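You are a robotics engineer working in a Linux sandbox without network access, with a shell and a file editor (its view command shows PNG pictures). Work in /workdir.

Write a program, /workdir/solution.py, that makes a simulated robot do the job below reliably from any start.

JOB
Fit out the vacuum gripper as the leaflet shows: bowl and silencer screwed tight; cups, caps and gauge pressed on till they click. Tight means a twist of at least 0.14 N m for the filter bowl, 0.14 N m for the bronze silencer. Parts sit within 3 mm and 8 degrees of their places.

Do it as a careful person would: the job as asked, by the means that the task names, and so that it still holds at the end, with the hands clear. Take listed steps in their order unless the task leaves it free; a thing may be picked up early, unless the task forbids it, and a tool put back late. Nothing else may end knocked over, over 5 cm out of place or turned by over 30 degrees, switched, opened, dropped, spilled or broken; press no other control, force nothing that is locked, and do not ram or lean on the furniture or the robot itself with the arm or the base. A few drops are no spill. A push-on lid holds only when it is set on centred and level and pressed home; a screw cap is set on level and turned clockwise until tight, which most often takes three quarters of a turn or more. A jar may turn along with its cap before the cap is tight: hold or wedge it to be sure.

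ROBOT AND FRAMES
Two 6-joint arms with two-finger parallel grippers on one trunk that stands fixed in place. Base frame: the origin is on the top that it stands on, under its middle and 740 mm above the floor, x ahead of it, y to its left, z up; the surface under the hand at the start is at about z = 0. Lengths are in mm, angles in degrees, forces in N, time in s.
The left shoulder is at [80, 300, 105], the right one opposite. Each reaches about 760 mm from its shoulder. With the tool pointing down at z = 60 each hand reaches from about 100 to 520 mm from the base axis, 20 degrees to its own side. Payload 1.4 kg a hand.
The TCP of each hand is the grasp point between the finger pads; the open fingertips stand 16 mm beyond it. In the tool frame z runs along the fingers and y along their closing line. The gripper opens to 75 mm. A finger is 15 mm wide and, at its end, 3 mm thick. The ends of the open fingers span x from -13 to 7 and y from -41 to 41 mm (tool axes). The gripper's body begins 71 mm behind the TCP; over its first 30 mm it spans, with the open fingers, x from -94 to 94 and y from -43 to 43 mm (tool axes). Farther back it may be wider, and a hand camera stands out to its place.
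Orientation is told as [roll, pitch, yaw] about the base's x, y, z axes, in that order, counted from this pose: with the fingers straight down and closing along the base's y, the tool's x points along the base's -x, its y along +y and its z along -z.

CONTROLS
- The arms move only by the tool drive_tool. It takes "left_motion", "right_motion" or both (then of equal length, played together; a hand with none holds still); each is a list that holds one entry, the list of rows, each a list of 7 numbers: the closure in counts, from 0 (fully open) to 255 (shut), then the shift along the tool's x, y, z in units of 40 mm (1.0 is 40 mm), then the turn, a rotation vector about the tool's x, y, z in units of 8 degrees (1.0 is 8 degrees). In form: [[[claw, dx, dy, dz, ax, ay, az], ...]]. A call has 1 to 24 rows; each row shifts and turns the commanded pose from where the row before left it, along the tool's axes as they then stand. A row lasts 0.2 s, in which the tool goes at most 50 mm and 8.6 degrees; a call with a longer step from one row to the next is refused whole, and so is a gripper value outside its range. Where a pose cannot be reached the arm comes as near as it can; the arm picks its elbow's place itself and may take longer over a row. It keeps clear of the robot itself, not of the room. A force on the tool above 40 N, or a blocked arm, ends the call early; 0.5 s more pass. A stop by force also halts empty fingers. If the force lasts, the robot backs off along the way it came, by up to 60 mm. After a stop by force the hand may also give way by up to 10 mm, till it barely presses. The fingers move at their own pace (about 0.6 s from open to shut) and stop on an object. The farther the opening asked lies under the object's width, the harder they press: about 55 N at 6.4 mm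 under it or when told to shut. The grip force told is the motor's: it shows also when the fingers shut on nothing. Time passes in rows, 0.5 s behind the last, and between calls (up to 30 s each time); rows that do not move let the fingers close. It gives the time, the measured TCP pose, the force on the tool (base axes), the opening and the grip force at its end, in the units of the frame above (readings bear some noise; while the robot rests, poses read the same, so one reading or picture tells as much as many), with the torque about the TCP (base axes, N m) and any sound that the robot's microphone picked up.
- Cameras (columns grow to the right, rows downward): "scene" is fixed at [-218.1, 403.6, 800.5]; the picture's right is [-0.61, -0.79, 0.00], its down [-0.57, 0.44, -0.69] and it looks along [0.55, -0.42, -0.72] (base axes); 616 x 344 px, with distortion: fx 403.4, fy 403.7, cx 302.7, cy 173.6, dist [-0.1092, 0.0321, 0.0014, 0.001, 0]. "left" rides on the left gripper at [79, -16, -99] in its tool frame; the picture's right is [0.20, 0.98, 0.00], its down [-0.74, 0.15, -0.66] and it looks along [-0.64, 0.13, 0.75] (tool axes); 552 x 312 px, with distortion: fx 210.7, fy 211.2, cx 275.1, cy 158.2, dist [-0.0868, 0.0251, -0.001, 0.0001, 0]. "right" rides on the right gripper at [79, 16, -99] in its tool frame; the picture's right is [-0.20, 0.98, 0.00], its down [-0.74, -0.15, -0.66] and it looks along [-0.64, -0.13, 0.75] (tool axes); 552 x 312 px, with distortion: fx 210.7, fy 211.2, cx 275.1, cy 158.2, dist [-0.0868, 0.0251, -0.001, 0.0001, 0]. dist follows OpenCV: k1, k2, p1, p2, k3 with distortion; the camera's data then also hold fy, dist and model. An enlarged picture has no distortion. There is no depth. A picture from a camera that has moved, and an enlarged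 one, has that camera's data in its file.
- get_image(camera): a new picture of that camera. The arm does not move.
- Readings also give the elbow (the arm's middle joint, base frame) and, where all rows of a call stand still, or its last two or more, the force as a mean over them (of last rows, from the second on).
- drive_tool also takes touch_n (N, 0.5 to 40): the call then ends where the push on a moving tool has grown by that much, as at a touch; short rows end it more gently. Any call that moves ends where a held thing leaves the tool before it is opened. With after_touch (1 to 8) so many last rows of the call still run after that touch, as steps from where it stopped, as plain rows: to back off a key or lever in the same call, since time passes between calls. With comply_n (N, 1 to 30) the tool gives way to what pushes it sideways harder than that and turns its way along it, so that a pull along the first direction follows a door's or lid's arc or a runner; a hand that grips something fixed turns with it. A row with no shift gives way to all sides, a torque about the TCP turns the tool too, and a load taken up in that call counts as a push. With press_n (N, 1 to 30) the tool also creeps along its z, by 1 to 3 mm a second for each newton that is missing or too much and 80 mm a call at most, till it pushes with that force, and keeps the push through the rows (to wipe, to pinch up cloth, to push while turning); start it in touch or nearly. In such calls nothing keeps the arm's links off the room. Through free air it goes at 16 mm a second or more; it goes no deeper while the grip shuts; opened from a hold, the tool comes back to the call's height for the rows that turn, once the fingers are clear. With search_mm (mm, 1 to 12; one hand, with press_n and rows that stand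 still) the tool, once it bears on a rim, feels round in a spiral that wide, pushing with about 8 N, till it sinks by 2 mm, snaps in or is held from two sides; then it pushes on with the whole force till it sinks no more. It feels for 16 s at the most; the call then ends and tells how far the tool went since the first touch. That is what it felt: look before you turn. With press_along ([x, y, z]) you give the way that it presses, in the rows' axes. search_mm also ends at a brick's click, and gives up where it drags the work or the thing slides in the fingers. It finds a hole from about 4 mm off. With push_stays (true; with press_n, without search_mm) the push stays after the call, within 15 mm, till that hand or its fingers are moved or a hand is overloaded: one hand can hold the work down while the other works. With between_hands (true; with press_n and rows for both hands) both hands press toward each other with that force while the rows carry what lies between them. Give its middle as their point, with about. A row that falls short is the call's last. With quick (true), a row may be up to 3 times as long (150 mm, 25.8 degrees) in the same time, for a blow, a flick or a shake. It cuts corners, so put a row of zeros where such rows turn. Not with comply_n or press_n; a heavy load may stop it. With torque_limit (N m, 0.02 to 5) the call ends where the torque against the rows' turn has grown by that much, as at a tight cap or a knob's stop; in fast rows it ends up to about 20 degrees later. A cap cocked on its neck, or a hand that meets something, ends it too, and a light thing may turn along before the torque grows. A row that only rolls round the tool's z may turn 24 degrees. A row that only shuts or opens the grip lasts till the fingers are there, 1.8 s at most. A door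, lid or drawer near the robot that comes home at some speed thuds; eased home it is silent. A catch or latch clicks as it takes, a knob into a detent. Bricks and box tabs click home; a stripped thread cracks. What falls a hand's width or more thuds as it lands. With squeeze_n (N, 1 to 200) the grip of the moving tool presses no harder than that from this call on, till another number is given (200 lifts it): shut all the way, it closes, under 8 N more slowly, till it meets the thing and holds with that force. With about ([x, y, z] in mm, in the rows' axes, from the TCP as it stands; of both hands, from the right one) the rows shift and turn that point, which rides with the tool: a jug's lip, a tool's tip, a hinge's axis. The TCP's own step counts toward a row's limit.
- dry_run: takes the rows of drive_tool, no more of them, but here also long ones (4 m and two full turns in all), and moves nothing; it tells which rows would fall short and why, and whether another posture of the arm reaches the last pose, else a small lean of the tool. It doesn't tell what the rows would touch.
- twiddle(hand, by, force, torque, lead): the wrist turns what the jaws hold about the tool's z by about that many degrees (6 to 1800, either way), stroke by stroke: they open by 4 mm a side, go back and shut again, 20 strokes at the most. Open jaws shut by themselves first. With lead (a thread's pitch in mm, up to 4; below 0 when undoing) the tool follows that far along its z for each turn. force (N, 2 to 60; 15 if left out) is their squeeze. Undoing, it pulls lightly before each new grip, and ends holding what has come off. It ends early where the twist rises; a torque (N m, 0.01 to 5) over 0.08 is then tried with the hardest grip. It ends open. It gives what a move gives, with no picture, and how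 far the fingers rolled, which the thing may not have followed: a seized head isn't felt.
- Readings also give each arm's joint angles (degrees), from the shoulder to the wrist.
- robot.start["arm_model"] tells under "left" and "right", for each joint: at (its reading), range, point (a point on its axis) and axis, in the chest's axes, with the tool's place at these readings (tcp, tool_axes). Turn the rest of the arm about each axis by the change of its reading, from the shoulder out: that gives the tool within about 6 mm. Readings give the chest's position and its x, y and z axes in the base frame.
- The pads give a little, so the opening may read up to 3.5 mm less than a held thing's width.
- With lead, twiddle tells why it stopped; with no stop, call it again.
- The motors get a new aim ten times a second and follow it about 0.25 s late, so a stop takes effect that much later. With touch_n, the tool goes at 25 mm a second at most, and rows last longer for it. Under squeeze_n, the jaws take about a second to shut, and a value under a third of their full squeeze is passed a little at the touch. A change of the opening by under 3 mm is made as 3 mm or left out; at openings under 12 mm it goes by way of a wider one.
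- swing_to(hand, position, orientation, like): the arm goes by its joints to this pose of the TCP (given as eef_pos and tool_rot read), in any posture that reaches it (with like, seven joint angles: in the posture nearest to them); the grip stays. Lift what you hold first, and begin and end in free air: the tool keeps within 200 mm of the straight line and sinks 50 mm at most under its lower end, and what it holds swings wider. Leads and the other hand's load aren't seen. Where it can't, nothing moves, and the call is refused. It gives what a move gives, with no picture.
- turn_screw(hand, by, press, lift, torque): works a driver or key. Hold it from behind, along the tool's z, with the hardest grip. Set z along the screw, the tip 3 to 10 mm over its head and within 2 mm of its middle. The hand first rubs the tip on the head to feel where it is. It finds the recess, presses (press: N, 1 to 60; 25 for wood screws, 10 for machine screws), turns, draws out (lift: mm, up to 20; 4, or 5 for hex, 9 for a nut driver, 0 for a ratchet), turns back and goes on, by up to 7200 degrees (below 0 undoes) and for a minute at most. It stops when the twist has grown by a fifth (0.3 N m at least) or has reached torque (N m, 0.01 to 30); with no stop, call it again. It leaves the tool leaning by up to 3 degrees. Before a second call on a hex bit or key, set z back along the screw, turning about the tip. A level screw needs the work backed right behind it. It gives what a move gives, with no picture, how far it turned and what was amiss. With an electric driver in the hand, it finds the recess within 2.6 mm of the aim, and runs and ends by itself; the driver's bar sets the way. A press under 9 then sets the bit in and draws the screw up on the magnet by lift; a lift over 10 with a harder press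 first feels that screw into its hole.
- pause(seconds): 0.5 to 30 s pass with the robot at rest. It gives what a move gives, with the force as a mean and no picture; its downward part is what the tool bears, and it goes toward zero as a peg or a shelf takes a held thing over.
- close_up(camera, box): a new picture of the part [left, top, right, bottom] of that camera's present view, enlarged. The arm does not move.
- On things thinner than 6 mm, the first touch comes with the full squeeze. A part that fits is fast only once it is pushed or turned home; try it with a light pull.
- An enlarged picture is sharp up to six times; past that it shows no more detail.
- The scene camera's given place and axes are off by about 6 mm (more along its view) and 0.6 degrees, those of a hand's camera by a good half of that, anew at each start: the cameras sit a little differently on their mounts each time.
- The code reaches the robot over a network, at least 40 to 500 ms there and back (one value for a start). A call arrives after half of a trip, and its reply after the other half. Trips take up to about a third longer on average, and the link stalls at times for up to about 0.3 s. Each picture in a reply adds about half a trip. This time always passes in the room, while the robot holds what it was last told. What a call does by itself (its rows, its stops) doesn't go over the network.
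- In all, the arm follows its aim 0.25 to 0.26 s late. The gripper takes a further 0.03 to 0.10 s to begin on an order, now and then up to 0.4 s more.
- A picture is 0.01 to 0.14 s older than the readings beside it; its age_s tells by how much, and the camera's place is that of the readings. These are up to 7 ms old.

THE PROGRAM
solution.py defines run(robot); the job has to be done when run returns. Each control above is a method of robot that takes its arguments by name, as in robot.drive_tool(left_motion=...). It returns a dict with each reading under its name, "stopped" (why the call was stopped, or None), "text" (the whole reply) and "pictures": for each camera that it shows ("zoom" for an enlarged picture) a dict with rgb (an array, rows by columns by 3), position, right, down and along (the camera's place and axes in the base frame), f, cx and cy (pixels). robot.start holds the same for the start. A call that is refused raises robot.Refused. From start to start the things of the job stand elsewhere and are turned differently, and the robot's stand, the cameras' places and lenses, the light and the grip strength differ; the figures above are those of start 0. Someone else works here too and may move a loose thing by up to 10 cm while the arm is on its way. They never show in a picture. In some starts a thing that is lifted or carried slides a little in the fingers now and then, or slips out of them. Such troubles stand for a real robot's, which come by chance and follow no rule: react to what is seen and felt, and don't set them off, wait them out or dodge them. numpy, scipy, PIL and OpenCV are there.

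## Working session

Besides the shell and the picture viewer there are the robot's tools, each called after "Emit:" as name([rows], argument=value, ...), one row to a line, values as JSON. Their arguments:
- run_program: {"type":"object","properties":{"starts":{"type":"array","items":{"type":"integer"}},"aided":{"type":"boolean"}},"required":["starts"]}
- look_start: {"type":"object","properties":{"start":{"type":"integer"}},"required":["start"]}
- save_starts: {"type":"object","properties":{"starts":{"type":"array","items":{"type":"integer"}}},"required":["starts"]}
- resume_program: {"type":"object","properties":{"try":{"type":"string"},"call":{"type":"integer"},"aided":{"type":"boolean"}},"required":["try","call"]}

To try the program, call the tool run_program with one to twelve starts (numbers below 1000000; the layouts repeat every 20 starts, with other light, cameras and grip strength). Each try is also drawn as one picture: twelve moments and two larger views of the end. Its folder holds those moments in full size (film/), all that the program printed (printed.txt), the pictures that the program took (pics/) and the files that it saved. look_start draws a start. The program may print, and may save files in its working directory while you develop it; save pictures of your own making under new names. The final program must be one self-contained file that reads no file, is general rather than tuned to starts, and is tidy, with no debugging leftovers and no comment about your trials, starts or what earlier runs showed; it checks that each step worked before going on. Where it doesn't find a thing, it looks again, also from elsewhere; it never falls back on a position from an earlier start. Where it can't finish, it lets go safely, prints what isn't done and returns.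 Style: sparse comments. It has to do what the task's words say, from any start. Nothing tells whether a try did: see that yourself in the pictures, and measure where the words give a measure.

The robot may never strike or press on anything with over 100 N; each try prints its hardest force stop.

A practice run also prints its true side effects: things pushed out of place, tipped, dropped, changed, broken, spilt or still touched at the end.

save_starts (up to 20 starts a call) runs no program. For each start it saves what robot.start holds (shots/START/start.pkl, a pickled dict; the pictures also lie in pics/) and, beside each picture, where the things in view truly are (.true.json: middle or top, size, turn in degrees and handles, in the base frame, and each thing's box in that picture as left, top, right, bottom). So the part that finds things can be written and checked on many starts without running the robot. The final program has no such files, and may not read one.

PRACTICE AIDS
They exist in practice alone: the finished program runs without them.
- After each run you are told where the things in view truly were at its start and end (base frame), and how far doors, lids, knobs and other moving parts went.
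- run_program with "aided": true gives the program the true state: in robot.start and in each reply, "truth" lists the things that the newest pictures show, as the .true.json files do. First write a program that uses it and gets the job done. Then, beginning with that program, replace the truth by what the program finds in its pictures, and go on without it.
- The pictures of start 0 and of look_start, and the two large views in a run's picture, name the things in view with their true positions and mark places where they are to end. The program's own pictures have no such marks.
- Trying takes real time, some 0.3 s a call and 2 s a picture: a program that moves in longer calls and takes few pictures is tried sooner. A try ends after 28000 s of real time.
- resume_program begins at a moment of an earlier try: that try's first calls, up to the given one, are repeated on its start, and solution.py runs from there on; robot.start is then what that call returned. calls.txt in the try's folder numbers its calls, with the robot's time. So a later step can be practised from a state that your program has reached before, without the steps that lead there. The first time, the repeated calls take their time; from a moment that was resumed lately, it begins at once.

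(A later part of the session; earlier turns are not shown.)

```bash
cd /workdir; head -c 29000 src/f_job.py
```

```text
# ---------------------------------------------------------------- the work

PARKED = np.array([-45, -5, 88, 72, 90, 0.])
TWIST = .38
ROBOT = [(shape, pose((60, y, 0))) for y in (-300, 300) for shape in (post(42, 0, 60, 1), post(62, 60, 200, 1), Box((-36, -100, 0), (36, 100, 3)))]
ROBOT += [(post(45, 0, 600, 1), pose())]
TABLE = np.array([(x, y, 10.) for x in range(40, 680, 25) for y in range(-625, 626, 25)])
VANTAGES = np.array([(heading, shoulder, 90 - shoulder, 80, *wrist) for heading in range(-50, 101, 15)
                     for shoulder in (-20, 0, 20) for wrist in ((50, 105), (130, -105))], float)


class Stuck(Trouble):
    """Trouble that calls for a new grasp."""


class Part:
    def __init__(self, kind, T):
        self.kind, self.T = kind, T

    @property
    def centre(self):
        return move(self.T, self.kind.shape.centre)

    @property
    def standing(self):
        return self.T[2, 2] > .98

    @property
    def hover(self):
        """How far over its grasp the fingertips are well clear of it."""
        return 18 + (self.kind.grip if self.standing else np.ptp(move(self.T, self.kind.points)[:, 2]) - 4)


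class Fingers:
    centre, bound = Z * 0, 0

    def __init__(self, width):
        self.width = width

    def edges(self, eye):
        return finger_outline(self.width)


class Bench:
    def __init__(self, robot):
        self.robot = robot
        self.calibration = Calibration()
        self.arms = [Arm(robot, side, self.calibration) for side in ('left', 'right')]
        self.loose, self.fitted = [], []
        self.leaflet = self.stand = None
        self.last_seen = TABLE.mean(0)

    def assembly(self):
        return MANIFOLD + [(part.kind.shape, part.T) for part in self.fitted]

    def obstacles(self, but=None):
        W = self.calibration.manifold()
        things = [(LEAFLET, self.leaflet), (STAND, self.stand)] + [(shape, W @ T) for shape, T in self.assembly() + FEET]
        things += [(part.kind.shape, part.T) for part in self.loose if part is not but]
        return ROBOT + [thing for thing in things if thing[1] is not None]

    def hand(self, arm):
        if arm.held is None:
            return hand_points(arm.opening)
        return np.vstack([hand_points(arm.width), move(arm.hold, arm.held.kind.points)])

    def travel(self, arm, goal):
        path = arm.route(goal, self.hand(arm), self.obstacles())
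        if path is not None and not arm.follow(path):
            raise Trouble('stopped on the way')
        return path is not None

    def park(self, arm):
        return abs(arm.q - PARKED).max() < 8 or self.travel(arm, PARKED)

    def go(self, arm, posture):
        return all(self.park(other) for other in self.arms if other is not arm) and self.travel(arm, posture)

    def reach(self, arm, tool, height):
        """Goes to a height above the tool pose, and makes sure that the arm may go on to it."""
        near = np.array([shifted(tool, d) for d in (Z * height, X * 5, Y * 5, -X * 5, -Y * 5)])
        postures, margin = arm.postures(near)
        if not (self.go(arm, postures[0]) and arm.allowed(postures[margin > .5])):
            arm.refused.append(tool)
            raise Trouble('no free way')

    # ------------------------------------------------------------ seeing with a hand camera

    def sight_fingers(self, arm):
        view = arm.look(2, Z * 2.)
        view.masked[:] = 0
        fit = Fit(view, [(Fingers(arm.width), pose())], inv(arm.mount()), freedoms(3.5, .25, arm.mount()[:3, 3])).solve()
        if fit.share > .6:
            N = freedoms(.4, .1)
            self.calibration.update(lambda x: twist_of(arm.mount(x) @ fit.M), N @ N.T + 4 * fit.spread())

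    def sight_manifold(self, arm, view):
        """Fits the manifold in the arm's view and learns from it; None if it doesn't show."""
        known = self.calibration
        M = inv(view.T) @ known.manifold()
        covers = [(part.kind.shape, inv(known.manifold()) @ part.T) for part in self.loose]
        if arm.held:
            covers.append((arm.held.kind.shape, inv(known.manifold()) @ arm.tool() @ arm.hold))

        def misfit(x, M):
            return twist_of(inv(M) @ inv(arm.tool(x) @ arm.mount(x)) @ known.manifold(x))

        H, N = known.slopes(lambda x: misfit(x, M), known.x)[1], freedoms(1.5, .3, inv(M)[:3, 3])
        fit = Fit(view, self.assembly(), M, np.linalg.cholesky(H @ known.cov @ H.T + N @ N.T), covers)
        if view.shows(view.trace(M, *fit.outline())[0]).sum() < 200:
            return None
        fit = fit.solve(2)
        self.note('manifold', view, fit)
        if fit.share < .53 or fit.count < 150:
            return None
        N = freedoms(.5, .12, inv(fit.M)[:3, 3])
        known.update(lambda x: misfit(x, fit.M), N @ N.T + 9 * fit.spread())
        view.T = arm.tool() @ arm.mount()
        return fit

    def sight_loose(self, view, part, spread):
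        shape, lying = part.kind.shape, abs(part.T[2, 2]) < .9
        covers = [(s, inv(part.T) @ T) for s, T in self.obstacles(part)]
        free = freedoms([spread, spread, 2.5], [.5, .5, (2 + spread / 2) * lying], shape.centre, part.T[:3, :3].T)
        fit = Fit(view, [(shape, pose())], inv(view.T) @ part.T, free, covers).solve()
        self.note('loose', view, fit)
        if fit.share < .5 or fit.count < 40:
            return False
        seen = view.T @ fit.M
        R = spin(Z * spin_of(seen[:3, :3] @ part.T[:3, :3].T)) @ part.T[:3, :3]
        part.T = pose(move(seen, shape.centre) - R @ shape.centre, R)
        return True

    def sight_placed(self, arm, kind, place):
        """The pose on the manifold of a part that sits on this place, or None."""
        self.sight_manifold(arm, arm.look(1.5))
        T = pose((*place, kind.seat + 1))
        M = inv(arm.tool() @ arm.mount()) @ self.calibration.manifold() @ T
        view = arm.look(2.5, move(arm.mount() @ M, kind.shape.centre))
        covers = [(shape, inv(T) @ other) for shape, other in self.assembly()]
        fit = Fit(view, [(kind.shape, pose())], M, freedoms([.8, .8, 3.5], [1, 1, 0]), covers).solve()
        self.note('placed', view, fit)
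        return T @ inv(M) @ fit.M if fit.share > .5 else None

    def sight_held(self, arm):
        shape = arm.held.kind.shape
        view = arm.look(np.clip(110 / shape.bound / 1.6, 2.4, 4.5), move(arm.hold, shape.centre))
        free = freedoms([1.5, .8, 2], [1, 3, 0], move(inv(arm.hold), Z * 8.), arm.hold[:3, :3].T)
        closing = arm.hold[1, :3]
        squashed = pose(R=np.eye(3) - np.outer(closing, closing) * max(0, 1 - (arm.width + 3.4) / arm.held.kind.width))
        fit = Fit(view, [(shape, squashed)], inv(arm.mount()) @ arm.hold, free).solve()
        self.note('held', view, fit)
        if fit.share < .45:
            return False
        arm.hold = arm.mount() @ fit.M
        return True

    def learn_arm(self, arm):
        """Looks at the manifold from close by with the wrist at three angles."""
        side = np.sign(arm.chain.base[1])
        middle = move(self.calibration.manifold(), Y * 50 * side)
        back = unit((arm.chain.base - middle) * [1, 1, 0])
        for roll in (0, -60 * side, 50 * side):
            axes = [tool_axes(0, -lean, arm.heading(middle) + roll) for lean in (10, 20, 30)]
            tools = [pose(middle + back * off + R @ unit(arm.mount()[:3, 3]) * 110, R) for off in range(0, 200, 35) for R in axes]
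            for q, margin in zip(*arm.postures(np.array(tools))):
                if margin > 3 and self.go(arm, q):
                    self.sight_manifold(arm, arm.look(1.4))
                    break

    # ------------------------------------------------------------ surveying

    def overlook(self, wanted, most=14):
        """Yields views from above, each from where a hand sees most of the table points still wanted."""
        wanted, things, stations = wanted.astype(float), self.obstacles(), []
        for arm in self.arms:
            view = View(self.robot.start['pictures'][arm.side])
            arm.mask_hand(view, 12)
            view.masked = cv2.dilate(view.masked, np.ones((25, 25)), borderValue=1, borderType=cv2.BORDER_CONSTANT)
            tools = arm.true_tools(VANTAGES)
            for q, tool, room in zip(VANTAGES, tools, clearance(tools, hand_points(12), things)):
                view.T = tool @ arm.mount()
                seen = view.shows(view.project(TABLE)) & (unit(view.T[:3, 3] - TABLE)[:, 2] > .75)
                if room > 40 and wanted @ seen > 0:
                    seen[seen] = ~hidden(TABLE[seen], view.T[:3, 3], [thing for thing in things if thing[0].bound > 50])
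                    stations.append((arm, q, seen))
        for _ in range(most):
            gains = [wanted @ seen / (1 + abs(q - arm.q).sum() / 900) for arm, q, seen in stations]
            arm, q, seen = stations.pop(int(np.argmax(gains)))
            wanted[seen] *= .1
            arm.opening = 12
            if self.go(arm, q):
                yield arm, arm.look(1)

    def find_manifold(self):
        known, views = self.calibration, []
        for arm, view in self.overlook((abs(TABLE[:, 0] - 350) < 110) & (abs(TABLE[:, 1]) < 300), 8):
            views = views[-2:] + [view]
            place, score = locate_manifold(views)
            print('manifold', place, score)
            if score > .45:
                x, cov, T = known.x, known.cov, view.T
                tries = []
                for turn in (0, -180):
                    known.x, known.cov, view.T = np.r_[place + [0, 0, turn], x[3:]], cov, T
                    fit = self.sight_manifold(arm, view)
                    tries.append((fit.score if fit else 0, known.x, known.cov))
                score, known.x, known.cov = max(tries, key=lambda t: t[0])
                if score:
                    return
        raise Trouble('the manifold is not in sight')

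    def find_leaflet(self):
        views = []
        for arm, view in self.overlook((abs(TABLE[:, 0] - 560) < 70) & (abs(TABLE[:, 1]) < 420), 5):
            self.sight_manifold(arm, view)
            self.mask_known(view)
            views.append(view)
            T, score = locate_leaflet(views)
            print('leaflet', twist_of(T @ inv(LEAFLET_LEAN)), score)
            self.leaflet = T if score > .4 else None
            if score > .72:
                return

    def mask_known(self, view, but=None):
        for shape, T in self.obstacles(but):
            if shape is STAND and GAUGE in self.missing():
                continue
            Q = move(inv(view.T) @ T, hull_points(shape))
            if Q[:, 2].max() > 30:
                Q[:, 2] = np.maximum(Q[:, 2], 30)
                view.masked |= view.hull(view.pixel(Q), 3 * view.f / Q[:, 2].mean() + 1)

    def missing(self):
        present = [part.kind for part in self.loose + self.fitted + [arm.held for arm in self.arms if arm.held]]
        return [kind for kind in KINDS if present.count(kind) < len(kind.places)] + [None] * (self.stand is None)

    def enrol(self, found, least):
        for score, kind, T, *_ in sorted(found, key=lambda f: -f[0]):
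            if kind is None and score > least - .2 and self.stand is None:
                self.stand = T
            elif kind and score > least and kind in self.missing():
                part = Part(kind, T)
                if all(norm(part.centre - other.centre) > 15 for other in self.loose):
                    self.loose.append(part)

    def survey(self, wanted):
        """Looks closely at whatever on the table is not yet known, till nothing is missing."""
        doubtful = []
        for arm, view in self.overlook(wanted):
            self.sight_manifold(arm, view)
            odd = ~tint_maps(view)['table']
            self.mask_known(view)
            self.note('wide', view, None)
            for u, area in blobs(view, odd & (view.masked == 0), 90):
                spot = view.ground(u, 15)
                if area > 12000 or not view.shows(u[None])[0] or norm(TABLE - spot, axis=1).min() > 25:
                    continue
                if unit(view.T[:3, 3] - spot)[2] < .7 or min(shape.distance(move(inv(T), spot)) for shape, T in ROBOT) < 12:
                    continue
                near = arm.look(4, move(inv(arm.tool()), spot))
                self.mask_known(near)
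                found = recognise(near, self.missing())
                self.note('near', near, found)
                self.enrol(found, 1.38)
                doubtful += found
                self.mask_known(view)
                if not self.missing():
                    return
        self.enrol(doubtful, 1.1)

    # ------------------------------------------------------------ handling

    def lose(self, part, why):
        self.loose = [other for other in self.loose if other is not part]
        self.last_seen = part.centre
        if part.kind is GAUGE:
            self.stand = None
        raise Trouble(why)

    def pick(self, arm, part, tool, hold):
        kind, part.T = part.kind, tool @ hold
        arm.opening = kind.opening
        self.reach(arm, tool, part.hover)
        view = arm.look(1.7, move(inv(arm.tool()), part.centre))
        self.sight_manifold(arm, view)
        if not self.sight_loose(view, part, 7):
            self.lose(part, 'it is no longer where it was')
        for other in self.loose:
            if other is not part and norm(other.centre - part.centre) < 90 and view.shows(view.project(other.centre[None]))[0]:
                self.sight_loose(view, other, 6)
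        if rate(arm, np.array([part.T @ inv(hold)]), part.hover, hand_points(kind.opening), self.obstacles(part))[0] > 2 * HARD:
            raise Trouble('no room for that grasp')
        arm.settle(shifted(part.T @ inv(hold), Z * (part.hover - 8)), 3, 10, 1)
        if not arm.line(part.T @ inv(hold), 6):
            arm.refused.append(tool)
            self.lose(part, 'the fingers met something')
        if not self.sight_loose(arm.look(3, move(inv(arm.tool()), part.centre)), part, 2):
            self.lose(part, 'it is not between the fingers')
        arm.settle(part.T @ inv(hold), 1.5, 2, 3)
        arm.spread(0, squeeze_n=kind.squeeze)
        arm.held, arm.hold = part, inv(arm.tool()) @ part.T
        arm.hold[1, 3] -= move(arm.hold, kind.shape.centre)[1]
        self.loose.remove(part)
        arm.rise(30 + 18 * (part.centre[2] > DECK), 8)
        self.check_hold(arm)

    def check_hold(self, arm):
        if not arm.holding():
            raise Trouble('it is not in the fingers')
        before = arm.hold
        self.sight_held(arm)
        print('   held', arm.width, twist_of(inv(before) @ arm.hold))

    def let_go(self, arm, rise):
        arm.unload()
        arm.spread(arm.held.kind.width + 12, squeeze_n=200)
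        arm.held = None
        arm.rise(rise, 8)

    def set_down(self, arm, T):
        part = arm.held
        self.reach(arm, T @ inv(arm.hold), 18)
        self.check_hold(arm)
        arm.line(shifted(T @ inv(arm.hold), Z * 8), 6)
        arm.free_lag = arm.lag()
        for _ in range(8):
            if arm.pressed() > 6 or not arm.line(shifted(T @ inv(arm.hold), Z * ((arm.tool() @ arm.hold - T)[2, 3] - 4)), 4):
                break
        tilt = angle(T[:3, 2], Z)
        yaw = np.degrees(np.arctan2(T[1, 2], T[0, 2]))
        rest = pose(R=spin(Z * yaw)) @ part.kind.resting(min(part.kind.rests, key=lambda rest: abs(rest - tilt)))
        part.T = shifted(rest, move(arm.tool() @ arm.hold, part.kind.shape.centre) * [1, 1, 0])
        self.loose.append(part)
        self.let_go(arm, part.hover)

    def site(self, arm, place):
        """The place as this arm sees it now, and whether the picture showed the manifold."""
        view = arm.look(1.5)
        fit = self.sight_manifold(arm, view)
        return (view.T @ fit.M if fit else self.calibration.manifold()) @ pose((*place, 0)), fit is not None

    def aim(self, arm, place, height):
        """Brings the held part's foot over the place."""
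        for _ in range(4):
            site, seen = self.site(arm, place)
            error = arm.foot(site) - Z * height
            if seen and norm(error[:2]) < 2.5 and -2.5 < error[2] < 5:
                break
            arm.steer(site, -.9 * error)
        for _ in range(6):
            error = arm.foot(site) - Z * height
            if norm(error[:2]) < .7 and -2 < error[2] < 3:
                break
            arm.steer(site, -.7 * error)
        arm.free_lag = arm.lag()
        return site

    def enter(self, arm, place):
        """Gets the held part's foot onto or into its place."""
        kind = arm.held.kind
        cost, tools = Planner(self, arm.held, place).mountings(arm, arm.hold)
        self.reach(arm, tools[cost.argmin()], kind.clear - kind.seat + 12)
        arm.snapped = False
        for attempt in range(8):
            self.check_hold(arm)
            aside = (attempt > 1) * 1.1 * np.array([np.cos(attempt * 2.4), np.sin(attempt * 2.4)])
            for height in sorted({kind.clear, kind.entry}, reverse=True):
                site = self.aim(arm, place + aside, height + 3.5)
            if arm.lower(site, kind.entry - (2 if kind.lead else 3.5), 28 if kind is CUP else 9):
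                return site
            print('   blocked', arm.foot(site))
            arm.unload(kind.clear + 4 - arm.foot(site)[2])
        raise Stuck('it does not go on')

    def press(self, arm, site):
        if not arm.snapped:
            arm.spread(0, squeeze_n=50)
        arm.lower(site, arm.held.kind.seat - 7, 70)
        if not arm.snapped:
            state(arm, site, 'no click')
            raise Stuck('it does not click')

    def stroke(self, arm, site, way):
        """How far the tool can turn about the site's axis, either way."""
        turns = way * np.arange(5, 240, 5)
        tools = np.array([site @ pose(R=spin(Z * turn)) @ inv(site) @ arm.tool() for turn in turns])
        free = rate(arm, tools, 2, hand_points(arm.held.kind.width + 12), self.obstacles()) < HARD / 3
        return way * 5 * np.cumprod(free).sum()

    def regrip(self, arm, place, site):
        """Opens, turns the hand back and takes the part again."""
        kind, height = arm.held.kind, arm.foot(site)[2]
        arm.unload()
        arm.spread(kind.width + 14, squeeze_n=200)
        arm.turn(site, self.stroke(arm, site, 1))
        held, arm.held = arm.held, None
        site = self.site(arm, place)[0]
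        arm.held = held
        for _ in range(3):
            error = arm.foot(site) - Z * np.clip(height, 1, 6)
            if norm(error[:2]) > 1 or abs(error[2]) > 2:
                arm.steer(site, -.8 * error)
        arm.free_lag = arm.lag()
        arm.spread(0, squeeze_n=40)
        return site

    def screw(self, arm, place, site):
        """Turns the part clockwise till it stops, then twists it well past the torque asked for."""
        arm.lower(site, -99, 7)
        total = 0
        while total < 1800:
            before, turn = arm.tool(), self.stroke(arm, site, -1)
            free = arm.turn(site, turn, torque_limit=.2)
            total -= turn if free else spin_of((inv(site) @ arm.tool() @ inv(before) @ site)[:3, :3])[2]
            state(arm, site, f'stroke {turn} total {total:.0f}')
            if not free and not arm.holding():
                raise Trouble('it is not in the fingers')
            if free or self.stroke(arm, site, -1) > -40:
                site = self.regrip(arm, place, site)
                arm.steer(site, -Z * 4)
            if not free:
                for _ in range(8):
                    arm.turn(site, -4, 2)
                    print('      twist', -arm.torque @ arm.tool()[:3, 2])
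                    if -arm.torque @ arm.tool()[:3, 2] > TWIST:
                        return
            total += 20 * (turn > -20)
        raise Stuck('it does not get tight')

    def mount(self, arm, place):
        part, kind = arm.held, arm.held.kind
        site = self.enter(arm, place)
        if kind.push:
            self.press(arm, site)
        elif kind.lead:
            self.screw(arm, place, site)
        else:
            arm.lower(site, kind.seat + 1, 14)
        state(arm, site, 'home')
        self.let_go(arm, kind.grip + 14)
        T = self.sight_placed(arm, kind, place)
        print('   result', None if T is None else twist_of(T) - (*place, kind.seat, 0, 0, 0))
        if T is None:
            self.lose(Part(kind, site), 'it is not on its place')
        if T[2, 3] > kind.seat + 2.5:
            self.loose.append(Part(kind, self.calibration.manifold() @ pose((*place, T[2, 3]))))
            raise Trouble('it is not home')
        part.T = pose((*place, kind.seat))
        self.fitted.append(part)

    def fetch(self, kind, place):
        if not any(part.kind is kind for part in self.loose):
            self.survey(np.exp(-norm(TABLE - self.last_seen, axis=1) / 120))
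        ways = [(Planner(self, part, place).pick(), part) for part in self.loose if part.kind is kind]
        if not ways:
            raise Trouble('none is in sight')
        (cost, arm, tool, hold), part = min(ways, key=lambda way: way[0][0])
        if arm is None:
            self.lose(part, 'it cannot be grasped')
        print(kind.name, 'plan', round(cost, 1), arm.side, 'tilt', round(angle(tool[:3, 2], -Z)), 'at', part.centre, self.robot.n)
        self.pick(arm, part, tool, hold)
        return arm

    def recover(self):
        for arm in self.arms:
            arm.wait()
            if arm.held and not arm.holding():
                self.last_seen, arm.held = arm.tool()[:3, 3] * [1, 1, 0], None
                arm.spread(30, squeeze_n=200)
            if arm.tool()[2, 3] < 130:
                arm.unload()
                arm.rise(45, 8)

    def install(self, kind, place):
        direct = True
        for _ in range(20):
            try:
                arm = next((arm for arm in self.arms if arm.held), None) or self.fetch(kind, place)
                cost, stop = Planner(self, arm.held, place).onward(arm, arm.hold, direct or not kind.stands)
                if stop is None:
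                    return self.mount(arm, place)
                print('   set down', round(cost, 1), stop[:3, 3], round(angle(stop[:3, 2], Z)), self.robot.n)
                self.set_down(arm, stop)
                direct = True
            except (Trouble, self.robot.Refused) as trouble:
                print(f'{kind.name}: {trouble}', self.robot.n)
                direct = not isinstance(trouble, Stuck)
                self.recover()
        raise Trouble(f'gave up on the {kind.name}')

    def prepare(self):
        for arm in self.arms:
            self.sight_fingers(arm)
        self.find_manifold()
        for arm in self.arms:
            self.learn_arm(arm)
        self.find_leaflet()
        self.survey(np.ones(len(TABLE)))

    def work(self):
        for kind in KINDS:
            for place in kind.places:
                if not any(part.kind is kind and tuple(part.T[:2, 3]) == place for part in self.fitted):
                    self.install(kind, np.array(place))
                    save(self, str(len(self.fitted)))
```

```bash
cd /workdir; cat dev/head.py; for i in 12 13 14; do echo "--- x$i"; cat dev/x$i.py; done; for f in t21 t31 t30 l3 m base util; do echo "--- $f"; cat dev/$f.py; done; ls runs | tail -40; df -h . | tail -1
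```

```text
import pickle, time, traceback, os, glob
np.set_printoptions(suppress=True,linewidth=200,precision=1)
class Spy:
    def __init__(s,r): s.r=r; s.start=r.start; s.Refused=r.Refused; s.log=[]; s.n=0; s.truth=r.start.get('truth'); s.t=0
    def __getattr__(s,name):
        f=getattr(s.r,name)
        def call(**k):
            r=f(**k); s.n+=1; s.t=r.get('time_s',s.t)
            if r.get('truth'): s.truth=r['truth']
            s.log.append((name,k,{a:b for a,b in r.items() if a not in('pictures','truth')}))
            x=[l for l in r['text'].split('\n') if l and not l.startswith(('left_','right_','chest','time_s','left joints','right joints','the right tool went','the left tool went','truth')) and name not in('close_up','dry_run')]
            if x: print(f'      [{s.n}] {name}:',' | '.join(x)[:520])
            return r
        return call
def note(self,what,view,fit):
    n=self.robot.n
    fits=[] if fit is None else [f[3] for f in fit] if isinstance(fit,list) else [fit]
    text=' '.join(f'{f[1].name[:9] if f[1] else "stand"} {f[4]:.2f}+{f[3].share:.2f}' for f in fit) if isinstance(fit,list) else f'{fit.share:.2f} {fit.count}' if fit else ''
    if isinstance(fit,Fit) and (VERBOSE or fit.share<.55): print(f'      [{n}] {what} {text}',fit.freedom@fit.x)
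    im=(255*(view.rgb[:,:,::-1]/255)**.7).astype(np.uint8);im[view.masked>0]//=2;im=cv2.resize(im,None,fx=1.5,fy=1.5,interpolation=cv2.INTER_CUBIC)
    for f in fits:
        u,_,_=view.trace(f.M,*f.outline())
        for x,y in u[view.shows(u)]: cv2.circle(im,(int((x+.5)*12-4),int((y+.5)*12-4)),5,(255,0,255),-1,cv2.LINE_AA,3)
    cv2.putText(im,f'{n} {what} {text}',(3,18),0,.65,(0,255,255),2);cv2.imwrite(f'n{n:04d}_{what}.jpg',im)
    if KEEP: pickle.dump(dict(rgb=view.rgb.astype(np.uint8),f=view.f,middle=view.middle,T=view.T,masked=np.packbits(view.masked),
       fit=isinstance(fit,Fit) and dict(M=fit.M,start=fit.start,freedom=fit.freedom,share=fit.share,count=fit.count),width=[a.width for a in self.arms]),open(f'v{n:04d}_{what}.pkl','wb'))
KEEP=True
Bench.note=note
VERBOSE=True
NAMES={'blanking cap':CAP,'filter element':ELEMENT,'filter bowl':BOWL,'ejector cartridge':CARTRIDGE,'bronze silencer':SILENCER,'vacuum gauge':GAUGE,'spacer sleeve':SLEEVE,'suction cup':CUP}
def save(b,tag):
    P=lambda p:(KINDS.index(p.kind),p.T)
    pickle.dump(dict(n=b.robot.n,x=b.calibration.x,cov=b.calibration.cov,loose=[P(p) for p in b.loose],fitted=[P(p) for p in b.fitted],leaflet=b.leaflet,stand=b.stand,
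      arms=[(a.opening,a.held and P(a.held),a.hold,a.reply_now(),a.nominal_mount,a.command) for a in b.arms],start={k:v for k,v in b.robot.start.items() if k!='truth'}),open(f'state_{tag}.pkl','wb'))
    print('saved',tag,'at call',b.robot.n,'t',b.robot.t)
Arm.reply_now=lambda a:{k:v for k,v in a.reply.items() if k not in('pictures','truth')}
def restore(robot,path):
    d=pickle.load(open('/workdir/runs/'+path,'rb'));robot.start=d['start'];robot.n=d['n'];b=Bench(robot);b.calibration.x,b.calibration.cov=d['x'],d['cov']
    P=lambda p:Part(KINDS[p[0]],p[1])
    b.loose=[P(p) for p in d['loose']];b.fitted=[P(p) for p in d['fitted']];b.leaflet,b.stand=d.get('leaflet'),d.get('stand')
    for a,(o,h,H,r,m,*c) in zip(b.arms,d['arms']): a.opening,a.held,a.hold=o,h and P(h),H;a.take(r);a.command=a.read if len(c)==0 else c[0]
    return b
import sys
def run(robot):
    robot=Spy(robot);out=sys.stdout;sys.stdout=open('log.txt','w',buffering=1);t0=time.process_time();end='done'
    try: main(robot)
    except Exception as e: traceback.print_exc(file=sys.stdout);end=repr(e)
    sys.stdout.close();sys.stdout=out
    print(end,'calls',robot.n,'t',robot.t,'cpu',round(time.process_time()-t0))
    pickle.dump(robot.log,open('log.pkl','wb'))
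def state(arm,site,tag=''):
    now=inv(site)@arm.tool()@arm.hold;print('   ',tag,'foot',now[:3,3],'lean',np.degrees(now[:2,2]),'F',arm.force,'tq',np.array(arm.reply[arm.side+'_torque'])*100,'lag',arm.lag(),'w',arm.width,'t',arm.reply['time_s'])
    return now

--- x12
def main(robot):
    global VERBOSE;VERBOSE=False
    b=Bench(robot);b.prepare();print('missing',[k and k.name for k in b.missing()]);save(b,'0');b.work()
    for a in b.arms: b.park(a)
--- x13
def main(robot):
    import re
    b=Bench(robot);arm=b.arms[1];ch=arm.chain;rng=np.random.default_rng(0);out=[]
    arm.opening=36;arm.wait(4)
    while len(out)<500:
        h=np.radians(rng.uniform(-50,20));d=rng.uniform(60,130);u=np.array([np.cos(h),np.sin(h),0])
        R=tool_axes(0,-rng.uniform(-35,35),rng.uniform(-180,180));z=rng.uniform(20,70)
        tools=np.array([pose(ch.base+u*r+Z*z,R) for r in np.linspace(d+140,d-20,21)])
        q,within=ch.inverse(tools);m=np.minimum(q-ch.limits[:,0],ch.limits[:,1]-q).min(1)
        n=int(np.cumprod((m>1)&within).sum())
        if n<12: continue
        qs=np.vstack([np.linspace(arm.q,q[0],4)[1:3],q[:n]])
        try: r=robot.dry_run(right_motion=[arm.rows(ch.forward(qs)[0])])
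        except robot.Refused as e: print(e);continue
        out.append((qs,r['text']))
    pickle.dump((out,robot.start['arm_model']),open('probe.pkl','wb'))
--- x14
def main(robot):
    b=restore(robot,'021_start67/state_12.pkl');place=np.array(STEMS[1]);kind=CUP
    arm=b.fetch(CUP,place)
    cost, tools = Planner(b, arm.held, place).mountings(arm, arm.hold)
    b.reach(arm, tools[cost.argmin()], kind.clear - kind.seat + 12)
    arm.snapped=False;b.check_hold(arm)
    site=b.aim(arm,place,kind.entry+3.5);state(arm,site,'aimed')
    print(arm.lower(site,kind.entry-5,8));state(arm,site,'lowered')
    for o in (32,36,40):
        arm.spread(o);state(arm,site,f'open {o}')
        arm.wait(3);state(arm,site,'soft');b.sight_held(arm);state(arm,site,'seen')
    arm.steer(site,-Z*6);state(arm,site,'down')
    arm.spread(0,squeeze_n=12);arm.wait(3);state(arm,site,'shut')
    b.sight_held(arm);state(arm,site,'seen')
--- t21
exec(open('dev/base.py').read())
class R: pass
NAMES={'blanking cap':CAP,'filter element':ELEMENT,'filter bowl':BOWL,'ejector cartridge':CARTRIDGE,'bronze silencer':SILENCER,'vacuum gauge':GAUGE,'spacer sleeve':SLEEVE,'suction cup':CUP}
def bench(path):
    d=pickle.load(open(path,'rb'));r=R();r.start=d['start'];b=Bench(r);b.calibration.x,b.calibration.cov=d['x'],d['cov']
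    b.loose=[Part(KINDS[k],T) for k,T in d['loose']];b.fitted=[Part(KINDS[k],T) for k,T in d['fitted']];b.leaflet,b.stand=d['leaflet'],d['stand'];return b
if __name__=='__main__':
  for s in (43,59):
    b=bench(f'runs/019_start{s}/state_seen.pkl')
    for p in sorted(b.loose,key=lambda p:KINDS.index(p.kind)):
        if p.kind in(SLEEVE,CUP) and s==59: continue
        place=np.array(p.kind.places[0]);t=time.time();c,arm,tool,hold=Planner(b,p,place).pick();t=time.time()-t
        if arm is None: print(p.kind.name,'none');continue
        c2,stop=Planner(b,p,place).onward(arm,hold)
        print(f'{p.kind.name:15s} tilt {angle(p.T[:3,2],Z):.0f} cost {c:.1f} {arm.side} pick tilt {angle(tool[:3,2],-Z):.0f} lean {angle(hold[:3,2],-Z):.0f} cpu {t:.1f}',stop is not None and (stop[:3,3].round(),round(angle(stop[:3,2],Z))))
--- t31
exec(open('dev/t21.py').read().split("if __name__")[0])
b=bench('runs/021_start72/state_1.pkl')
for p in b.loose: print(p.kind.name,p.centre)
print([ (t['name'],t['centre'][:2]) for t in truth(72)])
p=[p for p in b.loose if p.kind is CAP][0];pl=Planner(b,p,np.array(NIPPLES[1]))
for arm in b.arms:
  for lean in LEANS+(-7,-14,-21,-28,35,42):
    hold=CAP.hold(lean);tools=p.T@TURNS@inv(hold)
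    q,m=arm.postures(tools);q2,m2=arm.postures(pose(Z*p.hover)@tools);m=np.minimum(m,m2)
    room=clearance(tools,pl.open,pl.things);roomR=clearance(tools,pl.open,ROBOT)
    ok=(m>1)&(abs(tools[:,2,1])<.2)
    print(arm.side,lean,[(int(i*10),int(m[i]),int(room[i]),int(roomR[i])) for i in np.flatnonzero(ok)])
print(b.arms[1].chain.limits)
--- t30
import re,json,glob,numpy as np
for run in sorted(glob.glob('runs/02[01]_start*')):
    s=int(run.split('start')[1]);txt=open(run+'/log.txt').read()
    if '\ncup plan' not in txt: continue
    tr=[np.array(t['centre'][:2]) for t in json.load(open(f'shots/{s%20}/pics/000_scene.true.json'))['things'] if t['name']=='suction cup']
    pos=list(tr);stem=0;print('==',s,len(tr))
    eps=('cup plan'+txt.split('\ncup plan',1)[1]).split('cup plan')[1:]
    for e in eps:
        m=re.match(r' *([\d.]+) (\w+) tilt (\d+) at \[(.*?)\] (\d+)',e);p=np.array(m[4].split(),float)[:2]
        d=[np.linalg.norm(p-q) for q in pos];i=int(np.argmin(d))
        ws=re.findall(r'\n   held ([\d.]+) \[',e);o=re.search(r'cup opening (.*)',e)
        sd=re.search(r'set down [\d.]+ \[(.*?)\]',e)
        if ws: print(f' cup {i} ({d[i]:.0f}) stem {stem} {m[2][0]} tilt {m[3]:>2} open {o[1] if o else 0:>4} call {m[5]:>4}',' '.join(ws[:5]),'| blocked',e.count('blocked'),'SNAP' if 'home foot' in e else 'setdown' if sd and 'cup:' not in e else 'FAIL')
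        if sd: pos[i]=np.array(sd[1].split(),float)[:2]
        if 'saved' in e: stem+=1;pos[i]=np.array([9999,9999.])
--- l3
import pickle,sys,glob,numpy as np
np.set_printoptions(suppress=True,linewidth=200,precision=1)
run=glob.glob(f'/workdir/runs/{sys.argv[1]}*')[0];L=pickle.load(open(run+'/log.pkl','rb'));off=int(sys.argv[4]) if len(sys.argv)>4 else 0
for i,(n,k,r) in enumerate(L,1+off):
    if int(sys.argv[2])<=i<=int(sys.argv[3]):
        side='left' if 'left_motion' in k or k.get('camera')=='left' else 'right'
        if n=='drive_tool':
            rows=np.array(k[side+'_motion'][0]);o={a:b for a,b in k.items() if 'motion' not in a}
            print(i,side[0],len(rows),(rows[:,1:].sum(0)*[40,40,40,8,8,8]),o or '',np.array(r[side+'_eef_pos']),np.array(r[side+'_tool_rot']),'F',np.array(r[side+'_wrist_force']),'w',r[side+'_width'],r[side+'_grip_force'],r['stopped'] or '','SNAP'*('heard' in r['text']))
        else: print(i,n,r['text'][:200] if n=='dry_run' else '')
--- m
import sys,glob,cv2,numpy as np
exec(open('/workdir/dev/util.py').read())
run=glob.glob(f'/workdir/runs/{sys.argv[1]}*')[0];n=int(sys.argv[2]);sc=float(sys.argv[3]);fs=[]
for a in sys.argv[4:]:
    fs+=sorted(glob.glob(f'{run}/n{int(a):04d}_*.jpg') or glob.glob(f'{run}/pics/{int(a):03d}_*.png')) if a.isdigit() else sorted(glob.glob(f'{run}/{a}'))
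mosaic([cv2.resize(cv2.imread(f),(828,472)) for f in fs],n,'/workdir/pics/a.png',sc)
--- base
import glob
exec(''.join(open(f).read() for f in sorted(glob.glob('src/[a-z]_*.py')))+open('dev/util.py').read())
def truth(s):
    return json.load(open(f'shots/{s%20}/pics/000_scene.true.json'))['things']
def tiles(s):
    return pickle.load(open(f'runs/018_start{s}/tiles.pkl','rb'))
S=[20,22,23,26,30,32,33,36,37,38]
--- util
import pickle, json, glob, os, time, sys
np.set_printoptions(suppress=True,linewidth=200,precision=2)
def show(view,fits=(),k=2,crop=None,pts=None,gamma=.8):
    im=(255*(view.rgb[:,:,::-1]/255)**gamma).astype(np.uint8)
    im=cv2.resize(im,None,fx=k,fy=k,interpolation=cv2.INTER_CUBIC)
    U=[]
    for f in fits:
        u,n,_=view.trace(f.M,*f.outline());U.append(u[view.shows(u)])
    if pts is not None: U.append(pts)
    for j,u in enumerate(U):
        for x,y in u:
            if abs(x)<5000 and abs(y)<5000: cv2.circle(im,(int((x+.5)*k*8-4),int((y+.5)*k*8-4)),7,[(0,255,0),(255,0,255),(0,255,255)][j%3],-1,cv2.LINE_AA,3)
    if crop is not None:
        x,y,w,h=crop;im=cv2.getRectSubPix(im,(w,h),(float(x*k),float(y*k)))
    return im
def mosaic(ims,n,name='pics/a.png',scale=1):
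    h=max(i.shape[0] for i in ims);w=max(i.shape[1] for i in ims)
    ims=[np.pad(i,((0,h-i.shape[0]),(0,w-i.shape[1]),(0,0))) for i in ims]
    ims+= [ims[0]*0]*(-len(ims)%n)
    m=np.vstack([np.hstack(ims[i:i+n]) for i in range(0,len(ims),n)])
    if scale!=1: m=cv2.resize(m,None,fx=scale,fy=scale,interpolation=cv2.INTER_AREA)
    cv2.imwrite(name,m)
def label(im,t):
    im=np.ascontiguousarray(im);cv2.putText(im,t,(3,14),0,.45,(0,0,0),3);cv2.putText(im,t,(3,14),0,.45,(255,255,255),1);return im
def load(run,call,cam='zoom'):
    b=f'{run}/pics/{call:03d}_{cam}';j=json.load(open(b+'.json'));j['rgb']=cv2.imread(b+'.png')[:,:,::-1];return View(j)
def zooms(run):
    return sorted(int(os.path.basename(f).split('_')[0]) for f in glob.glob(run+'/pics/*_zoom.png'))
def vload(f):
    d=pickle.load(open(f,'rb'));T=d['T'];v=View(dict(rgb=d['rgb'],f=d['f'],cx=d['middle'][0],cy=d['middle'][1],position=T[:3,3],right=T[:3,0],down=T[:3,1],along=T[:3,2]))
    v.masked=np.unpackbits(d['masked'])[:v.masked.size].reshape(v.masked.shape);v.d=d;return v
def tintpic(v):
    m=tint_maps(v);im=np.zeros(v.rgb.shape,np.uint8);im[m['table']]=(120,60,0)
    im[m['plain']]=(110,110,110);im[m['dark']&~m['light']]=(0,0,0);im[m['dark']&m['light']]=(60,60,60);im[m['white']]=(255,255,255);im[m['white']&m['glass']]=(200,200,200)
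    im[m['red']]=(0,0,255);im[m['green']]=(0,200,0);im[m['warm']]=(0,200,255);return im
009_start21
010_start21
011_start21
012_start21
013_start21
014_start21
015_start21
016_start21
017_start21
018_start20
018_start22
018_start23
018_start26
018_start30
018_start32
018_start33
018_start36
018_start37
018_start38
019_start43
019_start58
019_start59
020_start41
020_start43
020_start59
021_start60
021_start62
021_start64
021_start65
021_start66
021_start67
021_start68
021_start69
021_start70
021_start71
021_start72
021_start73
022_start72
023_start67
024_start67
/dev/vda        252G  6.1G   76G   8% /
```

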